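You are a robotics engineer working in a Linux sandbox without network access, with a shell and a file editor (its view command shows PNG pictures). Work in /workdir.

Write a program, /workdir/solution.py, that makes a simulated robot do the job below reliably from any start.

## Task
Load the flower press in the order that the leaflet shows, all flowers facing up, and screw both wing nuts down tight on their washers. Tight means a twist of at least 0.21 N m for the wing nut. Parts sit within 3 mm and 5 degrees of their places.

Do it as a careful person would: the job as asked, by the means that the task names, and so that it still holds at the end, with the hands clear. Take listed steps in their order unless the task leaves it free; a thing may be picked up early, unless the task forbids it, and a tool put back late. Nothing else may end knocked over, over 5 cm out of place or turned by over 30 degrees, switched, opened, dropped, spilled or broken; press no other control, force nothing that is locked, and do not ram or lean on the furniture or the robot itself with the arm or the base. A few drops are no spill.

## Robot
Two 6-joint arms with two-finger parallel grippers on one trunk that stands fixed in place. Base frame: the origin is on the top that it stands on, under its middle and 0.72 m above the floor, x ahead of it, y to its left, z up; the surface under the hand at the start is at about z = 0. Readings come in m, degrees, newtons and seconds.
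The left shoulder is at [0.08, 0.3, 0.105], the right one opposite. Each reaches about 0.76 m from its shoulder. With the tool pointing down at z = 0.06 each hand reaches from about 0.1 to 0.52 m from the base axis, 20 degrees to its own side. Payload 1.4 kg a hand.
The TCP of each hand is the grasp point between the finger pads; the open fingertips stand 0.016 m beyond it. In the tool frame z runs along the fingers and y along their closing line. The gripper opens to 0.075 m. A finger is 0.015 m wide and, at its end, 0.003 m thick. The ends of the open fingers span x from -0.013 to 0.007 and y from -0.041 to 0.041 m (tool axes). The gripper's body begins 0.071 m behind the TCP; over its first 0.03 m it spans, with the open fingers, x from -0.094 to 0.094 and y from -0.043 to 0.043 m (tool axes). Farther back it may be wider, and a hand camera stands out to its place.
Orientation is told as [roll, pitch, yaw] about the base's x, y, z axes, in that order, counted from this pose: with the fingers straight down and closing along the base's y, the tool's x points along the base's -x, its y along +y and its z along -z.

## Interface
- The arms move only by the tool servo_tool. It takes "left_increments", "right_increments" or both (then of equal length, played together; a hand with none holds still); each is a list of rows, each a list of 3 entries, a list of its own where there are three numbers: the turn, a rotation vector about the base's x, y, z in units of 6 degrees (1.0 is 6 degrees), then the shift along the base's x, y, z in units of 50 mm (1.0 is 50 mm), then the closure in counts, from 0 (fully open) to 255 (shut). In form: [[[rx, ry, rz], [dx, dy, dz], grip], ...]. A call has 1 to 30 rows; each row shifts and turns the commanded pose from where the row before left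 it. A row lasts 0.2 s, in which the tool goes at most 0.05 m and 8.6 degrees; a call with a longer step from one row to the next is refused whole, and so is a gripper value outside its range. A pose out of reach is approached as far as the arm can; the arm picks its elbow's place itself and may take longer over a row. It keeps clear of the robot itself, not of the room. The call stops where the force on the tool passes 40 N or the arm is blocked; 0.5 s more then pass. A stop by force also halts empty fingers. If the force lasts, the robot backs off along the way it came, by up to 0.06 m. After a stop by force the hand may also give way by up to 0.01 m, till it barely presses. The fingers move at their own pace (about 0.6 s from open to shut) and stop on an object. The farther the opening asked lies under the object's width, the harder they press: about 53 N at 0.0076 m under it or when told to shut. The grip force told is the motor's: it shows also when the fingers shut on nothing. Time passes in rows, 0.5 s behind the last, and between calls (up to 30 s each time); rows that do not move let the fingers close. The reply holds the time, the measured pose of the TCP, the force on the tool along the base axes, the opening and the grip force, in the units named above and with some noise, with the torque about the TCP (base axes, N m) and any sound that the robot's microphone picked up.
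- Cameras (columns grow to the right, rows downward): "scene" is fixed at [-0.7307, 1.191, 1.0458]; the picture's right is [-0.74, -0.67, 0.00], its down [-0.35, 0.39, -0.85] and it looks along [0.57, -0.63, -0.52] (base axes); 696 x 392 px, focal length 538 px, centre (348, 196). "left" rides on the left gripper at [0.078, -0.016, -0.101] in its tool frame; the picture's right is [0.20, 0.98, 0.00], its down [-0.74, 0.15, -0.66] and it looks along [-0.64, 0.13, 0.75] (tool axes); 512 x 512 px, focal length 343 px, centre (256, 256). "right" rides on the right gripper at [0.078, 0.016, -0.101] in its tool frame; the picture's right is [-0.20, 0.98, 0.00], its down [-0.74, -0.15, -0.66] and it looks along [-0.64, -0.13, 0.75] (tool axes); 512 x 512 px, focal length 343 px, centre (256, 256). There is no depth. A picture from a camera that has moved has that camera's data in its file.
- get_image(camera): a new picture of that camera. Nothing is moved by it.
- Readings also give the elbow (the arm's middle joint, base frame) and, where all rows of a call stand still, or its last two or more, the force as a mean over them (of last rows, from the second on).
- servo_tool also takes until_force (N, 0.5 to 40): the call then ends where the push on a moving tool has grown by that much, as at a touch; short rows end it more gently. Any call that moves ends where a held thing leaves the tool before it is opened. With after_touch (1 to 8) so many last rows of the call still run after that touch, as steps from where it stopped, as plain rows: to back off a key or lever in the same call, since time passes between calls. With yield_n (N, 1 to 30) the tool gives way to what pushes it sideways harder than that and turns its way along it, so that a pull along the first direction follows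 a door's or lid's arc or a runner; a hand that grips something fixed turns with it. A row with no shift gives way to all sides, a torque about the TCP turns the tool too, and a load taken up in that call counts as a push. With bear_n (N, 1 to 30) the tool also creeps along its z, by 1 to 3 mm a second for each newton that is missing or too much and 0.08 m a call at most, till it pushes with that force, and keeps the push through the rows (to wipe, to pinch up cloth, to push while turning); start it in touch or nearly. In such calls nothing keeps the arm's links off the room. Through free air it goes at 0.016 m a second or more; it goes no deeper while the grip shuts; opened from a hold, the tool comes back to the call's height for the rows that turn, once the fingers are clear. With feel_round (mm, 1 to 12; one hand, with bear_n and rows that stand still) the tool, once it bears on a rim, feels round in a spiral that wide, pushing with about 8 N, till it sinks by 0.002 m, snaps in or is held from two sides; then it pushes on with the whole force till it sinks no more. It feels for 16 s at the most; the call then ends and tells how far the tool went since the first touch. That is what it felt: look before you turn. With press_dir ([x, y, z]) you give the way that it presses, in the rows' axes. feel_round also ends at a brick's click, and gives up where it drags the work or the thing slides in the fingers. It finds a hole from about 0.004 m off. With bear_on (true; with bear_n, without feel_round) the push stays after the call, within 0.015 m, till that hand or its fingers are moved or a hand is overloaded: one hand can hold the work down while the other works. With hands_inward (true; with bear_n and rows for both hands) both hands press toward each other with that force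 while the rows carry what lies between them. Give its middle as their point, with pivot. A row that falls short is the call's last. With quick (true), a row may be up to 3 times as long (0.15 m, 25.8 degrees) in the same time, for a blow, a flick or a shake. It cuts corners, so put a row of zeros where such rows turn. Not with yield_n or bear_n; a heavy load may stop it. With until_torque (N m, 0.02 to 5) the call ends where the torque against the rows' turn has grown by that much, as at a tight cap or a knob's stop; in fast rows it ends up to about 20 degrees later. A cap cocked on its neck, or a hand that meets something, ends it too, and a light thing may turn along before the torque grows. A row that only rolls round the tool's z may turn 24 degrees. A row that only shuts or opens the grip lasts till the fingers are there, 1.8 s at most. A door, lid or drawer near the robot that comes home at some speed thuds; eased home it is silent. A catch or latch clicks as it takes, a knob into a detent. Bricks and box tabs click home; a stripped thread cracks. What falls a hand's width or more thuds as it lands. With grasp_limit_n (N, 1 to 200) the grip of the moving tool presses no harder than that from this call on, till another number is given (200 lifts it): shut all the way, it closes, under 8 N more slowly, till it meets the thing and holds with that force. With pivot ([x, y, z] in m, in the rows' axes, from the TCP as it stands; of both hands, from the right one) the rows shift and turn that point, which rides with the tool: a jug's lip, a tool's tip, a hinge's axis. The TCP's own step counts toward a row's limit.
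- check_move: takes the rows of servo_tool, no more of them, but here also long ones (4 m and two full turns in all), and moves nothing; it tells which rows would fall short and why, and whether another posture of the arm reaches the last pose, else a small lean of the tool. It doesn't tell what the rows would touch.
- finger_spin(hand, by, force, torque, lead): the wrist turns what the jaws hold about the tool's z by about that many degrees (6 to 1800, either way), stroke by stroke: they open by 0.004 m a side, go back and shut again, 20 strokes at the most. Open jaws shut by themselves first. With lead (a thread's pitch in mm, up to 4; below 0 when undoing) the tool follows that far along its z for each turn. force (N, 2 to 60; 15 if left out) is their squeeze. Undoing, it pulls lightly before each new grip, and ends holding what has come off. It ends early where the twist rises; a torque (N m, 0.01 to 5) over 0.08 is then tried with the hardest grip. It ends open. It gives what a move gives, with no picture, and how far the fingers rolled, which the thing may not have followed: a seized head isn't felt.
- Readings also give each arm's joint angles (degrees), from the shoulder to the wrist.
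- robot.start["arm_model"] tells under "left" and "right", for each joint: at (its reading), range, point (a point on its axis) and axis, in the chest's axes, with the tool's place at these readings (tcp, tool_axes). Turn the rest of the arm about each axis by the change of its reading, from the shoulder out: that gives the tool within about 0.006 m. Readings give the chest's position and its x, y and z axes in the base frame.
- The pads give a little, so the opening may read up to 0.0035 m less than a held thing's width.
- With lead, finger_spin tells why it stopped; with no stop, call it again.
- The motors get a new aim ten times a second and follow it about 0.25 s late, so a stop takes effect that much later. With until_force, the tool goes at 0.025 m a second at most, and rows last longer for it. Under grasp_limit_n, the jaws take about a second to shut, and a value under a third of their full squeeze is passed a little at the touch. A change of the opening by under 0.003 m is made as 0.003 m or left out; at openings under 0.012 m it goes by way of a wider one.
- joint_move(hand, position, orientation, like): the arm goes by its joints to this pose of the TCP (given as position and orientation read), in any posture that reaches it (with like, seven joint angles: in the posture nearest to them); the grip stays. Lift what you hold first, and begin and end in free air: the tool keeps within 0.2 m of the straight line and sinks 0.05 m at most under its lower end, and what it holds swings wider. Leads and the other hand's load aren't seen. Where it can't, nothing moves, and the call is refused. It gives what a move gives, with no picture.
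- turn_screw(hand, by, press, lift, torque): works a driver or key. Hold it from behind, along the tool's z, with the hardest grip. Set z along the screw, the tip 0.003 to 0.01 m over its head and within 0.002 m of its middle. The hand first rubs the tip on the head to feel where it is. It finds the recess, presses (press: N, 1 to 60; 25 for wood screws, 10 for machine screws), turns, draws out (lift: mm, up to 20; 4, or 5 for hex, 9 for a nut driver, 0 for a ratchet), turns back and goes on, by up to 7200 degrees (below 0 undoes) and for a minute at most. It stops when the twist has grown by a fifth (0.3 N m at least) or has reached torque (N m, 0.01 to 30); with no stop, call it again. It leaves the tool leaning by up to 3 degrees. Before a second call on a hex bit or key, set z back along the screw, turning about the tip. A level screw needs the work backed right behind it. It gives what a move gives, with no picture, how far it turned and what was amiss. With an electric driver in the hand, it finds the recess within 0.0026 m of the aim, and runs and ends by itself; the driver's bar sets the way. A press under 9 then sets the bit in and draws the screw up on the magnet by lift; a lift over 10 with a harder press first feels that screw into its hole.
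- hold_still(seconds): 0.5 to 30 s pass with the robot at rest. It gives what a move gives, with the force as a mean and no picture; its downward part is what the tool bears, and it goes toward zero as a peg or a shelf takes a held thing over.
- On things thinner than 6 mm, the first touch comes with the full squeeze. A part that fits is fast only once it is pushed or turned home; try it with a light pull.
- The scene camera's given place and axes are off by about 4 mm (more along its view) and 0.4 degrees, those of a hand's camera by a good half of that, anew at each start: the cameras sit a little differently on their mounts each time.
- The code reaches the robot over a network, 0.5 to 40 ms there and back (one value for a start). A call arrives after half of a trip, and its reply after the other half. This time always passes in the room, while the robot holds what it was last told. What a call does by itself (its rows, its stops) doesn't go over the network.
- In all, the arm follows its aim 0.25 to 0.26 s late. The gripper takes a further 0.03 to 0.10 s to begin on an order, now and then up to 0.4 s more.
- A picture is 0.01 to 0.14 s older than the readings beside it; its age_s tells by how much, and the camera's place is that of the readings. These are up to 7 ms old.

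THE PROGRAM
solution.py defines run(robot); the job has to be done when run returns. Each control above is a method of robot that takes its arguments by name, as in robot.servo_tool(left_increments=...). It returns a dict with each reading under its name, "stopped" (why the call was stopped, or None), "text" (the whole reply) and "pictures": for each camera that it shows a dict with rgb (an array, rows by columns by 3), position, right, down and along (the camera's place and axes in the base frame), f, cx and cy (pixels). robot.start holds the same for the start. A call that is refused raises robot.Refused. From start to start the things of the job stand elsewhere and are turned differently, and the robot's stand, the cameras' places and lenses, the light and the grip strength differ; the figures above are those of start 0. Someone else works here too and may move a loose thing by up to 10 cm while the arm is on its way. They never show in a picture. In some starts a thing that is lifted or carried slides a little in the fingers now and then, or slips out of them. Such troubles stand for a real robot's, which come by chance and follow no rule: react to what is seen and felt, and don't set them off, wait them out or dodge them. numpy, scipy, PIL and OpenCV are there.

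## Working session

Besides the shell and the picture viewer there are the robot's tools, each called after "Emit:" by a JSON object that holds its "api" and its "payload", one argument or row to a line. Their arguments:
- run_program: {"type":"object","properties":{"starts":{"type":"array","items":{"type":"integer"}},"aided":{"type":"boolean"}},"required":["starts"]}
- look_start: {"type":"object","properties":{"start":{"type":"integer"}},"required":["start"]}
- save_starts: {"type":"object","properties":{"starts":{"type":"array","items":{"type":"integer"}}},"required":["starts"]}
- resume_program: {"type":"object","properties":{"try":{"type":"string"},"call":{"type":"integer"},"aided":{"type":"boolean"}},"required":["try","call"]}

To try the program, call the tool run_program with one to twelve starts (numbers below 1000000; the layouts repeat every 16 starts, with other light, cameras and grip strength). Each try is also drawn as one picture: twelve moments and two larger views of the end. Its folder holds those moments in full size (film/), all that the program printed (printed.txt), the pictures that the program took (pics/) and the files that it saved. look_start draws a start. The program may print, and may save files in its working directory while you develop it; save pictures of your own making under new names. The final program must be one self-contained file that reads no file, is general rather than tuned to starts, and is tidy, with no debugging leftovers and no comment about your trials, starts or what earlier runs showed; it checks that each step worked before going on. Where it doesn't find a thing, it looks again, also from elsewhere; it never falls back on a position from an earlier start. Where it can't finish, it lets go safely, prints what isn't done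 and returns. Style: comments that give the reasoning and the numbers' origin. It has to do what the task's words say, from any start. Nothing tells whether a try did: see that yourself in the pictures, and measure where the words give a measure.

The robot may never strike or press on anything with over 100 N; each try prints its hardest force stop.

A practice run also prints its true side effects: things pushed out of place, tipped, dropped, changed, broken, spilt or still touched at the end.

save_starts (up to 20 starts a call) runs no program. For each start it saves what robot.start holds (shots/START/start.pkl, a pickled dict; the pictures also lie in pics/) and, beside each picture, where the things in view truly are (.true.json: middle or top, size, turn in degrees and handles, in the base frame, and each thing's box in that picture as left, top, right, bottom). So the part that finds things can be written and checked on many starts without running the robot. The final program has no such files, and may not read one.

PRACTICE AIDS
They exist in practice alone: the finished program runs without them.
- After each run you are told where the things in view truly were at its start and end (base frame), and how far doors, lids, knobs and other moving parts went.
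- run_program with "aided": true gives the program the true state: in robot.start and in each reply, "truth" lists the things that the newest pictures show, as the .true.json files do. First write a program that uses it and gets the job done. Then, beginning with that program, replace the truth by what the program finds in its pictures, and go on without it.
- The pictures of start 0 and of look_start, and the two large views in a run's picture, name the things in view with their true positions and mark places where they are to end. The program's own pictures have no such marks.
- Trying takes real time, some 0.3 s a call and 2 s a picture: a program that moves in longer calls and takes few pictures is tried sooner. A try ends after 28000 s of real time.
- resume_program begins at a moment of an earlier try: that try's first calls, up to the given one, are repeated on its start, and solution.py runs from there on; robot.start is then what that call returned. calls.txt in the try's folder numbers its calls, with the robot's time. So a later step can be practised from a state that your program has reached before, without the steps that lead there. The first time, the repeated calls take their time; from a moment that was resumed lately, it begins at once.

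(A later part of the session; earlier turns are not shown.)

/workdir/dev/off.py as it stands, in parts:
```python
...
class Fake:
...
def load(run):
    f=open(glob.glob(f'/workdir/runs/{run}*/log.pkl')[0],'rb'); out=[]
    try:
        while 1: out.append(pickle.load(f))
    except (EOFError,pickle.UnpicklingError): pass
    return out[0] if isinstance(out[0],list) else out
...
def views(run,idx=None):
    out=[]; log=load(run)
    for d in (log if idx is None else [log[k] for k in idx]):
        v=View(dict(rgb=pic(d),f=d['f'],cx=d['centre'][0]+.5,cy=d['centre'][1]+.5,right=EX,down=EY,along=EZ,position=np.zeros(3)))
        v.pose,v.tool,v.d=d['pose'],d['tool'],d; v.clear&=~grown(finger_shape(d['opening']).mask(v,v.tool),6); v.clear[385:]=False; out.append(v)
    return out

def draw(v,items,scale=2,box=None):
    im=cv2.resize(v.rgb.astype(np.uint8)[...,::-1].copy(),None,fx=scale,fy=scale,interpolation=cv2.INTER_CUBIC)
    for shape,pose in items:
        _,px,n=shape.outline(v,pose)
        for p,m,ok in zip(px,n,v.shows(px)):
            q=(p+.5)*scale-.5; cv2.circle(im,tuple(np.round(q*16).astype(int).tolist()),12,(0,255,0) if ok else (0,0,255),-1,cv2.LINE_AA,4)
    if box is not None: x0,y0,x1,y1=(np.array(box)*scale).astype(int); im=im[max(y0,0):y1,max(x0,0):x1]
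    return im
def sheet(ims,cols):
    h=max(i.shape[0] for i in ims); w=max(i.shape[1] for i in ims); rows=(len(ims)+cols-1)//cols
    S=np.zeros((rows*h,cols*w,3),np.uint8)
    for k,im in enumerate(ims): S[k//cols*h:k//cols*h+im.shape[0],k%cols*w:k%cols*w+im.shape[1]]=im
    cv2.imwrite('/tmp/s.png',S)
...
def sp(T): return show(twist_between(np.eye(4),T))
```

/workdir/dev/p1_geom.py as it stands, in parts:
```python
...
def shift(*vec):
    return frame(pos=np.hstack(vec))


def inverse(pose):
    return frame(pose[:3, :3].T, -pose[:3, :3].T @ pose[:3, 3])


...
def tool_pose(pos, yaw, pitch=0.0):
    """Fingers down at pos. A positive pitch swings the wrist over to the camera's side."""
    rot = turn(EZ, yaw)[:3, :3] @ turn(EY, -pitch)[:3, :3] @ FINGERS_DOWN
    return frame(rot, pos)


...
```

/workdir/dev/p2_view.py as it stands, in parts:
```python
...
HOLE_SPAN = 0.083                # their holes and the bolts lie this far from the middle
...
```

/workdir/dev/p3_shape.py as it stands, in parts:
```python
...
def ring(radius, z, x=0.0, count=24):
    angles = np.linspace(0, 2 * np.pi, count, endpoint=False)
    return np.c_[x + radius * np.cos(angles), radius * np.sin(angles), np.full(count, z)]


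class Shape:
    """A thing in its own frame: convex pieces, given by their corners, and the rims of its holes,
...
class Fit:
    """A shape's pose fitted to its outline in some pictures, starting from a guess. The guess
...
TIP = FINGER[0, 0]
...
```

View /tmp/s.png

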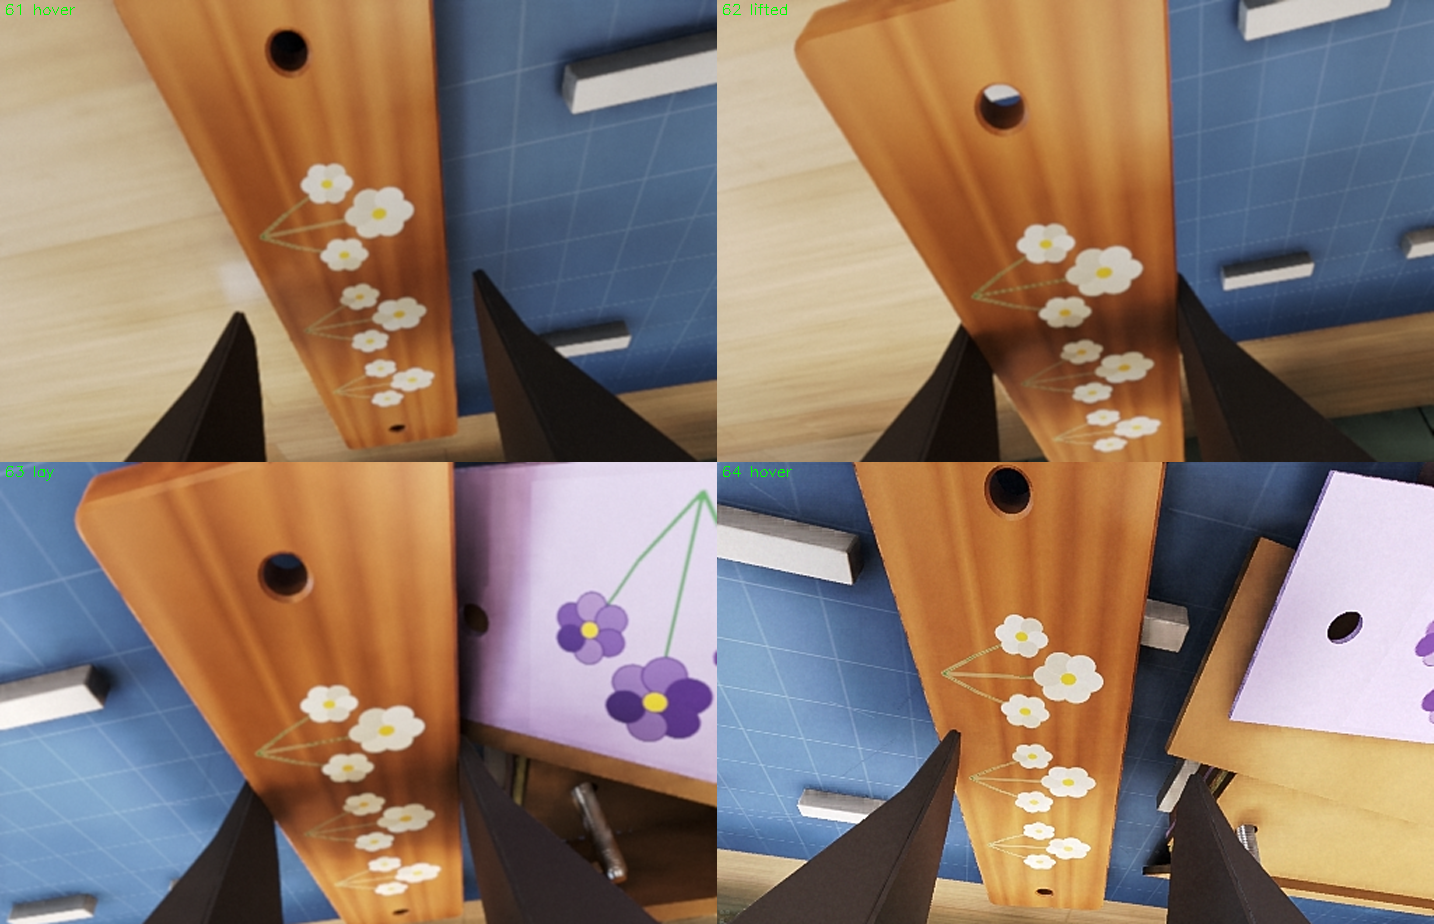

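```bash
cd /workdir/dev; cat > t18.py <<'E'
exec(open('off.py').read())
def board(width,thick,corner,ch,hr,hz=0,plain=False,L=.1):
    ang=np.radians(np.arange(0,91,30))
    def loop(inset,z):
        return np.array([[sx*(L-corner+(corner-inset)*np.cos(a)),sy*(width/2-corner+(corner-inset)*np.sin(a)),z] for sx in(-1,1) for sy in(-1,1) for a in ang])
    return Shape([np.vstack([loop(ch,0),loop(0,-ch),loop(0,ch-thick),loop(ch,-thick)])],[ring(hr,hz,x) for x in(-HOLE_SPAN,HOLE_SPAN)],plain)
vs=views('016',[61,62,63,64])
G=[shift(0,-.39,.025),None,None,shift(0,-.145,.025)]
for corner,ch,hr,hz in [(.004,.0008,.0038,-.0008),(.004,.0008,.0044,0),(.004,.0004,.0037,-.0006),(.003,.0008,.0035,-.0008),(.005,.001,.0036,-.0008),(.004,.0008,.004,-.0004)]:
    S=board(.056,.010,corner,ch,hr,hz); out=[]; items=[]
    for k,v in enumerate(vs):
        g=G[k] if G[k] is not None else v.tool@H
        best=None
        for dx in (-.004,0,.004):
          for dy in(-.004,0,.004):
            f=Fit(S,shift(dx,dy,0)@g,[v],[3,3,3,.004,.004,.004],(10,6,4,2.5,1.5,1.5))
            if best is None or f.support>best.support: best=f
        f=best
        if k==0: H=inverse(tool_pose([-.018,-.39,.016],0,15)@shift(0,0,-TIP))@f.pose
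        if k==1: H=inverse(v.tool)@f.pose
        out.append('%s %.2f'%(sp(f.pose),f.support)); items.append(draw(v,[(S,f.pose)],1.4,(0,0,512,330)))
    print(corner,ch,hr,hz); print('\n'.join(out))
    if hr==.0038: sheet(items,2)
E
python3 t18.py
```

```text
0.004 0.0008 0.0038 -0.0008
[  -2.47   -1.08    0.04    0.43 -389.89   23.96] 0.55
[  -0.32   -0.73   -0.17   -2.34 -389.78   89.36] 0.66
[  -0.06    3.89   -0.3    -0.83 -146.66   29.6 ] 0.63
[  -0.73    0.88   -0.21    3.52 -139.43   23.57] 0.22
0.004 0.0008 0.0044 0
[  -0.21   -0.9     0.07    0.31 -390.17   24.35] 0.52
[  -0.12   -0.97    0.01   -2.05 -390.07   88.88] 0.53
[   1.22    3.33   -0.05   -0.82 -146.44   30.7 ] 0.44
[  -0.26    0.54   -0.36   -0.11 -139.73   24.07] 0.22
0.004 0.0004 0.0037 -0.0006
[  -1.48   -1.04    0.05    0.35 -390.     23.79] 0.52
[  -0.12   -0.75   -0.17   -2.31 -389.79   89.13] 0.64
[   1.01    2.23    0.61   -1.02 -145.21   32.34] 0.47
[   1.04    0.02   -0.31   -0.13 -140.19   23.89] 0.22
0.003 0.0008 0.0035 -0.0008
[  -0.3    -0.94    0.07    0.1  -390.15   24.35] 0.49
[  -0.61   -0.71   -0.19   -1.93 -389.75   89.26] 0.57
[  -0.86    3.84   -0.27   -0.39 -146.54   29.41] 0.53
[  -3.26    0.4     0.69   -5.2  -140.31   27.07] 0.22
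0.005 0.001 0.0036 -0.0008
[  -0.94   -0.99    0.05    0.1  -390.08   24.43] 0.50
[  -0.28   -0.72   -0.18   -2.69 -389.78   89.6 ] 0.58
[  -0.54    3.86   -0.27   -1.04 -146.59   29.72] 0.54
[   2.07    0.07   -0.29    0.09 -140.23   24.04] 0.22
0.004 0.0008 0.004 -0.0004
[  -0.01   -0.96    0.08   -0.22 -390.18   24.48] 0.50
[  -0.68   -1.07    0.01   -2.21 -389.97   88.8 ] 0.56
[  -0.04    2.97    0.2    -0.82 -146.23   30.39] 0.42
[  -0.11    0.84   -0.32    3.07 -139.48   23.35] 0.22
```

View /tmp/s.png

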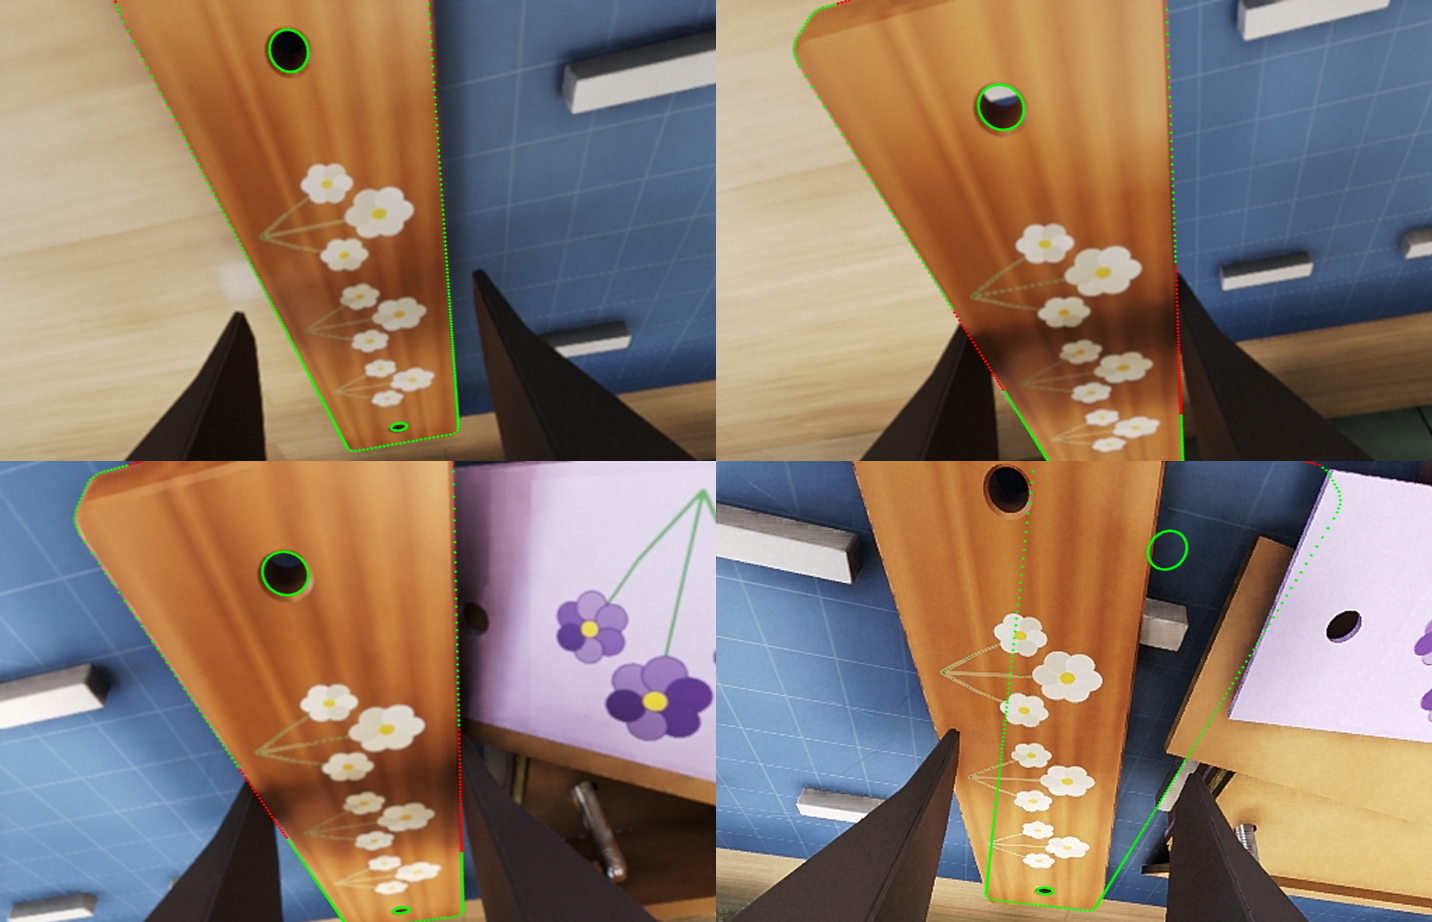

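```bash
cd /workdir; ls shots; ls shots/0 shots/0/pics; python3 - <<'E'
import json
d=json.load(open('/workdir/shots/0/pics/000_right.true.json'))
print(json.dumps(d)[:2500])
E
```

```text
0
1
10
11
12
13
14
15
2
3
4
5
6
7
8
9
shots/0:
pics
start.pkl

shots/0/pics:
000_left.json
000_left.png
000_left.true.json
000_right.json
000_right.png
000_right.true.json
000_scene.json
000_scene.png
000_scene.true.json
{"time_s": 0.0, "things": [{"name": "corrugated card pad", "centre": [0.275, 0.195, 0.017], "size": [0.2, 0.054, 0.004], "yaw": 0.0, "tilt": 0, "foot_top_z": [0.015, 0.019]}, {"name": "flower blotter", "centre": [0.275, -0.177, 0.016], "size": [0.2, 0.054, 0.002], "yaw": 0.0, "tilt": 0, "foot_top_z": [0.015, 0.017], "box": [398, 0, 512, 189]}, {"name": "corrugated card pad", "centre": [0.275, 0.277, 0.017], "size": [0.2, 0.054, 0.004], "yaw": 0.0, "tilt": 0, "foot_top_z": [0.015, 0.019]}, {"name": "flower blotter", "centre": [0.275, -0.259, 0.016], "size": [0.2, 0.054, 0.002], "yaw": 0.0, "tilt": 0, "foot_top_z": [0.015, 0.017], "box": [247, 0, 360, 210]}, {"name": "corrugated card pad", "centre": [0.275, 0.359, 0.017], "size": [0.2, 0.054, 0.004], "yaw": 0.0, "tilt": 0, "foot_top_z": [0.015, 0.019]}, {"name": "flower blotter", "centre": [0.275, -0.095, 0.016], "size": [0.2, 0.054, 0.002], "yaw": 0.0, "tilt": 0, "foot_top_z": [0.015, 0.017]}, {"name": "corrugated card pad", "centre": [0.275, 0.441, 0.017], "size": [0.2, 0.054, 0.004], "yaw": 0.0, "tilt": 0, "foot_top_z": [0.015, 0.019]}, {"name": "flower press lid", "centre": [0.275, -0.34, 0.02], "size": [0.2, 0.056, 0.01], "yaw": 0.0, "tilt": 0, "foot_top_z": [0.015, 0.025], "box": [74, 0, 253, 235]}, {"name": "flower press base", "centre": [0.275, 0.05, 0.033], "size": [0.2, 0.056, 0.053], "yaw": -90.0, "tilt": 0,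 "foot_top_z": [0.006, 0.059]}, {"name": "project board", "centre": [0.275, 0.05, 0.008], "size": [0.84, 0.24, 0.016], "yaw": -90.0, "tilt": 0, "foot_top_z": [0.0, 0.016], "box": [190, 0, 512, 240]}, {"name": "leaflet", "centre": [0.502, -0.057, 0.273], "size": [0.42, 0.193, 0.265], "yaw": -91.0, "tilt": 0, "foot_top_z": [0.14, 0.405], "box": [353, 375, 512, 512]}, {"name": "project board", "centre": [0.085, 0.338, -0.156], "size": [0.84, 0.24, 0.016], "yaw": -90.0, "tilt": 0, "foot_top_z": [-0.164, -0.148]}, {"name": "filled resin mould", "centre": [0.7, 0.33, 0.146], "size": [0.052, 0.051, 0.012], "yaw": 90.0, "tilt": 0, "foot_top_z": [0.14, 0.152]}, {"name": "yellow t-shirt", "centre": [0.14, 0.64, 0.032], "corners": [[0.045, 0.6, 0.013], [0.139, 0.534, 0.018], [0.255, 0.681, 0.011], [0.158, 0.749, 0.002]], "top_z": 0.114, "own_corners": [[0.144, 0.561, 0.001], [0.141, 0.633, 0.001], [0.244, 0.679, 0.001], [0.065, 0.579, 0.001]], "lies_open": 0.21, "neck": [0.165, 0.734, 0.002]}, {"name": "dish of teal paint", "centre": [0.71, 0.44, 0.148], "size": [0.09, 0.088, 0.015], "yaw": 90.0, "tilt": 
```

```bash
cd /workdir/dev; python3 - <<'E'
exec(open('off.py').read())
ims=[]
for n in (0,3,5,7,9,12):
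    s=Fake(n).start
    for h in('left','right'): ims.append(cv2.resize(np.ascontiguousarray(s['pictures'][h]['rgb'][:400,:,::-1]),None,fx=.62,fy=.62,interpolation=cv2.INTER_AREA))
sheet(ims,4)
E
```

```text
(no output)
```

View /tmp/s.png

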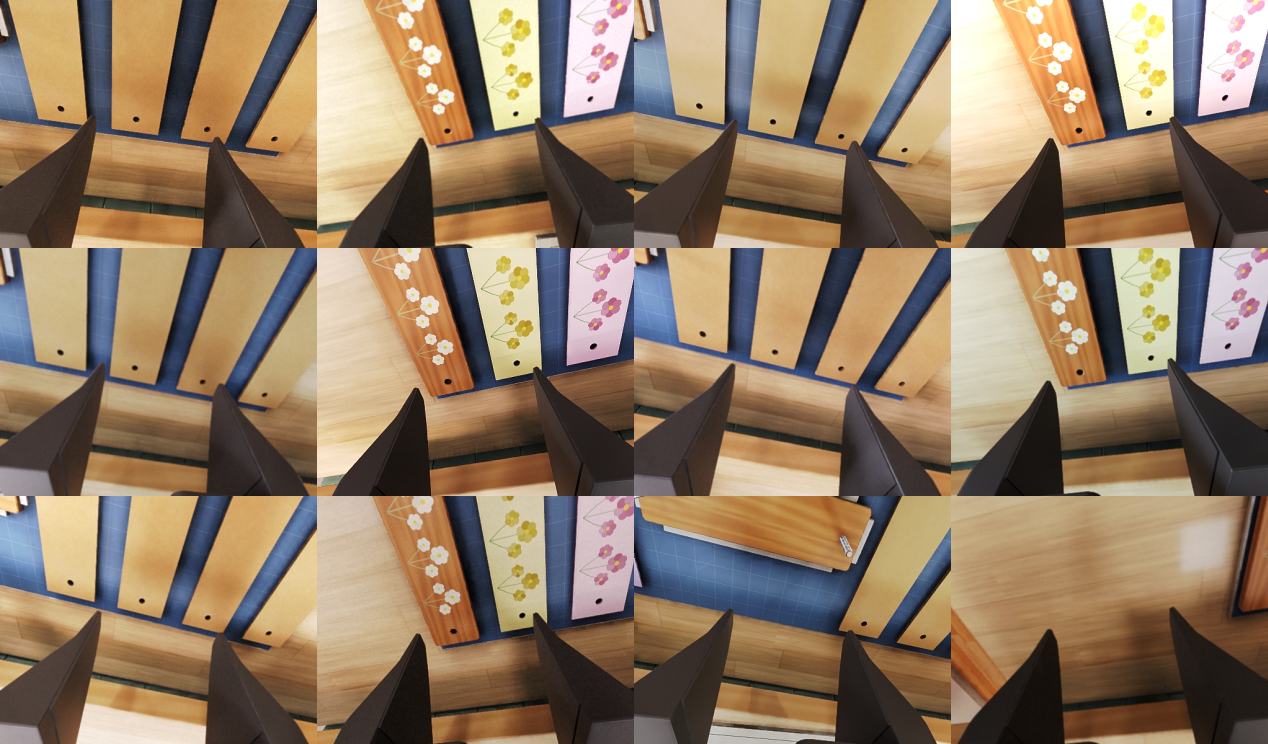

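```bash
cd /workdir; grep -h -A1 "check_move" runs/*/replies.txt | cut -c1-700 | head -20; grep -h -o "stopped='[^']*'" runs/*/replies.txt | sort | uniq -c; grep -h "out of reach" runs/*/replies.txt | cut -c1-60,900-1500 | head -5; ls runs/016_start14; tail -3 runs/016_start14/calls.txt; cat dev/t17.py | head -50
```

```text
      1 stopped='stopped in row 1 (left hand): the held thing left the tool; the commanded pose is now the measured one'
      1 stopped='stopped in row 2 (left hand): the held thing left the tool; the commanded pose is now the measured one'
   stopped=None time_s: 18.6 | left_position: [0.2804, 0.029] | chest axes: [[1.0, 0.0, 0.0], [0.0, 1.0, 0.0], [0.0, 0.0, 1.0]]
   stopped=None time_s: 19.5 | left_position: [0.2804, 0.029| chest axes: [[1.0, 0.0, 0.0], [0.0, 1.0, 0.0], [0.0, 0.0, 1.0]]
   stopped=None time_s: 20.4 | left_position: [0.2804, 0.029 | chest axes: [[1.0, 0.0, 0.0], [0.0, 1.0, 0.0], [0.0, 0.0, 1.0]]
   stopped=None time_s: 21.1 | left_position: [0.2805, 0.029 chest axes: [[1.0, 0.0, 0.0], [0.0, 1.0, 0.0], [0.0, 0.0, 1.0]]
   stopped=None time_s: 21.8 | left_position: [0.2805, 0.029| chest axes: [[1.0, 0.0, 0.0], [0.0, 1.0, 0.0], [0.0, 0.0, 1.0]]
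calls.txt
film
film.png
log.pkl
pics
printed.txt
replies.txt
solution.py
326 389.0 s servo_tool
327 390.3 s servo_tool
328 390.4 s get_image
__name__='x'
exec(open('t16.py').read())
def nut(p):
    r0,r1,h,t=p[:4]; W=np.vstack([[5,1.8],p[4:].reshape(-1,2)])
    wings=[np.array([[s*x,y,z] for x,z in W for y in(-t/2,t/2)])*MM for s in(-1,1)]
    return Shape([np.vstack([ring(r0*MM,0),ring(r1*MM,h*MM)])]+wings)
p=[7,5.5,9,2.6, 8.5,1.5, 14.5,7, 16.5,12, 15.7,15.7, 12.5,17, 9,15, 5.3,9]
N=shift(.213-.275,.103-.05,.011)@turn(EZ,-68)@turn(EX,117)@shift(0,0,-.0085)
S,pose=search(nut,p,B[8:12],N,[3,3,3,.002,.002,.002],steps=(.4,.3,.2,.1))
print(angle_between(pose[:3,2],EZ),[carry(pose,q)[:,2].min() for q in S.pieces])
ims=[crop(B[k],(S,pose),pose[:3,3]+pose[:3,2]*.008,64,3) for k in range(8,12)]
best=None
for roll in(-20,-10,0,10,20):
    N=shift(.144-.275,.09-.05,.006)@turn(EZ,32)@turn(EY,roll)@turn(EX,96)@shift(0,0,-.0085)
    f=Fit(S,N,B[12:16],[10,10,10,.004,.004,.004],(8,6,4,4,2.5,1.5)); print(roll,f.support,sp(f.pose))
    if best is None or f.support>best.support: best=f
pose=best.pose; print(angle_between(pose[:3,2],EZ),angle_between(pose[:3,0],EZ),[carry(pose,q)[:,2].min() for q in S.pieces])
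ims+=[crop(B[k],(S,pose),pose[:3,3]+pose[:3,2]*.008,64,3) for k in range(12,16)]
sheet(ims,4)
```

```bash
cd /workdir; python3 - <<'E'
import json,glob,pickle
import numpy as np
for n in range(16):
    seen={}
    for c in('left','right','scene'):
        for t in json.load(open(f'shots/{n}/pics/000_{c}.true.json'))['things']:
            if t['centre'][2]>-.02: seen[(t['name'],tuple(t['centre']))]=t
    print(n,[(k[1][:2],t['yaw'],t.get('tilt')) for k,t in seen.items() if 'nut' in k[0]],[(k[1][:2]) for k,t in seen.items() if 'washer' in k[0]], [(k[1],t['yaw']) for k,t in seen.items() if 'leaflet' in k[0]])
print(sorted({k[0] for k in seen}))
s=pickle.load(open('shots/0/start.pkl','rb')); print(s.keys()); print(s['arm_model']['left'])
E
```

```text
0 [] [] [((0.502, -0.057, 0.273), -91.0)]
1 [((0.072, 0.054), 112.0, 117), ((0.099, 0.158), 146.0, 117)] [] [((0.502, 0.042, 0.273), -88.0)]
2 [((0.187, 0.066), -117.0, 117), ((0.08, 0.009), -26.0, 117)] [(0.19, 0.025), (0.19, -0.025)] [((0.528, 0.05, 0.273), -83.0)]
3 [((0.067, 0.118), -119.0, 117)] [] [((0.529, 0.102, 0.273), -96.0)]
4 [((0.14, 0.143), -67.0, 117)] [] [((0.518, 0.123, 0.273), -89.0)]
5 [((0.096, 0.089), 111.0, 117), ((0.114, 0.153), -105.0, 117)] [(0.19, 0.025), (0.19, -0.025)] [((0.524, 0.063, 0.273), -90.0)]
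6 [((0.097, -0.013), -6.0, 117)] [] [((0.516, 0.024, 0.273), -94.0)]
7 [((0.216, 0.135), -102.0, 117), ((0.121, -0.071), 115.0, 117)] [(0.19, 0.025), (0.19, -0.025)] [((0.509, 0.02, 0.273), -94.0)]
8 [] [] [((0.513, 0.103, 0.273), -90.0)]
9 [((0.123, 0.17), -117.0, 117), ((0.116, -0.067), -61.0, 117)] [] [((0.526, -0.034, 0.273), -94.0)]
10 [((0.07, -0.048), 121.0, 117), ((0.143, -0.013), -48.0, 98)] [(0.19, 0.025), (0.19, -0.025)] [((0.534, -0.014, 0.273), -94.0)]
11 [((0.109, -0.058), 147.0, 117)] [] [((0.522, -0.033, 0.273), -87.0)]
12 [((0.218, 0.265), -92.0, 117)] [] [((0.521, 0.223, 0.273), -84.0)]
13 [] [] [((0.518, 0.081, 0.273), -85.0)]
14 [((0.213, 0.103), -68.0, 117), ((0.144, 0.09), 32.0, 96)] [] [((0.518, 0.072, 0.273), -91.0)]
15 [((0.206, 0.098), -133.0, 117)] [] [((0.508, -0.017, 0.273), -87.0)]
['corrugated card pad', 'dish of teal paint', 'filled resin mould', 'flower blotter', 'flower press base', 'flower press lid', 'leaflet', 'project board', 'wing nut', 'yellow t-shirt']
dict_keys(['stopped', 'text', 'time_s', 'left_position', 'left_orientation', 'left_force', 'left_wrist_torque', 'left_gripper_width', 'left_finger_force', 'left_joint angles', 'left_elbow', 'right_position', 'right_orientation', 'right_force', 'right_wrist_torque', 'right_gripper_width', 'right_finger_force', 'right_joint angles', 'right_elbow', 'chest position', 'chest axes', 'pictures', 'arm_model'])
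{'at': [0.34, 4.09, 0.0, 99.36, 76.12, 89.54, 0.69], 'range': [[-148.0, 173.0], [-88.0, 118.0], [0.0, 0.0], [2.0, 175.0], [-88.0, 88.0], [2.0, 178.0], [-118.0, 118.0]], 'point': [[0.06, 0.3, -0.0409], [0.08, 0.2999, 0.0], [0.08, 0.2999, 0.0], [0.0988, 0.2997, 0.2634], [0.3511, 0.2982, 0.2648], [0.3911, 0.298, 0.1911], [0.3519, 0.298, 0.1555]], 'axis': [[0.0, 0.0, -1.0], [0.0059, 1.0, 0.0], [0.0, 0.0, 0.0], [0.0059, 1.0, 0.0], [0.0059, 1.0, 0.0], [1.0, -0.0059, 0.0076], [-0.0075, 0.008, 0.9999]], 'slides': [False, False, False, False, False, False, False], 'tcp': [0.3089, 0.2967, 0.0241], 'tool_axes': [[-1.0, -0.006, -0.0075], [-0.006, 1.0, -0.0081], [0.0075, -0.008, -0.9999]]}
```

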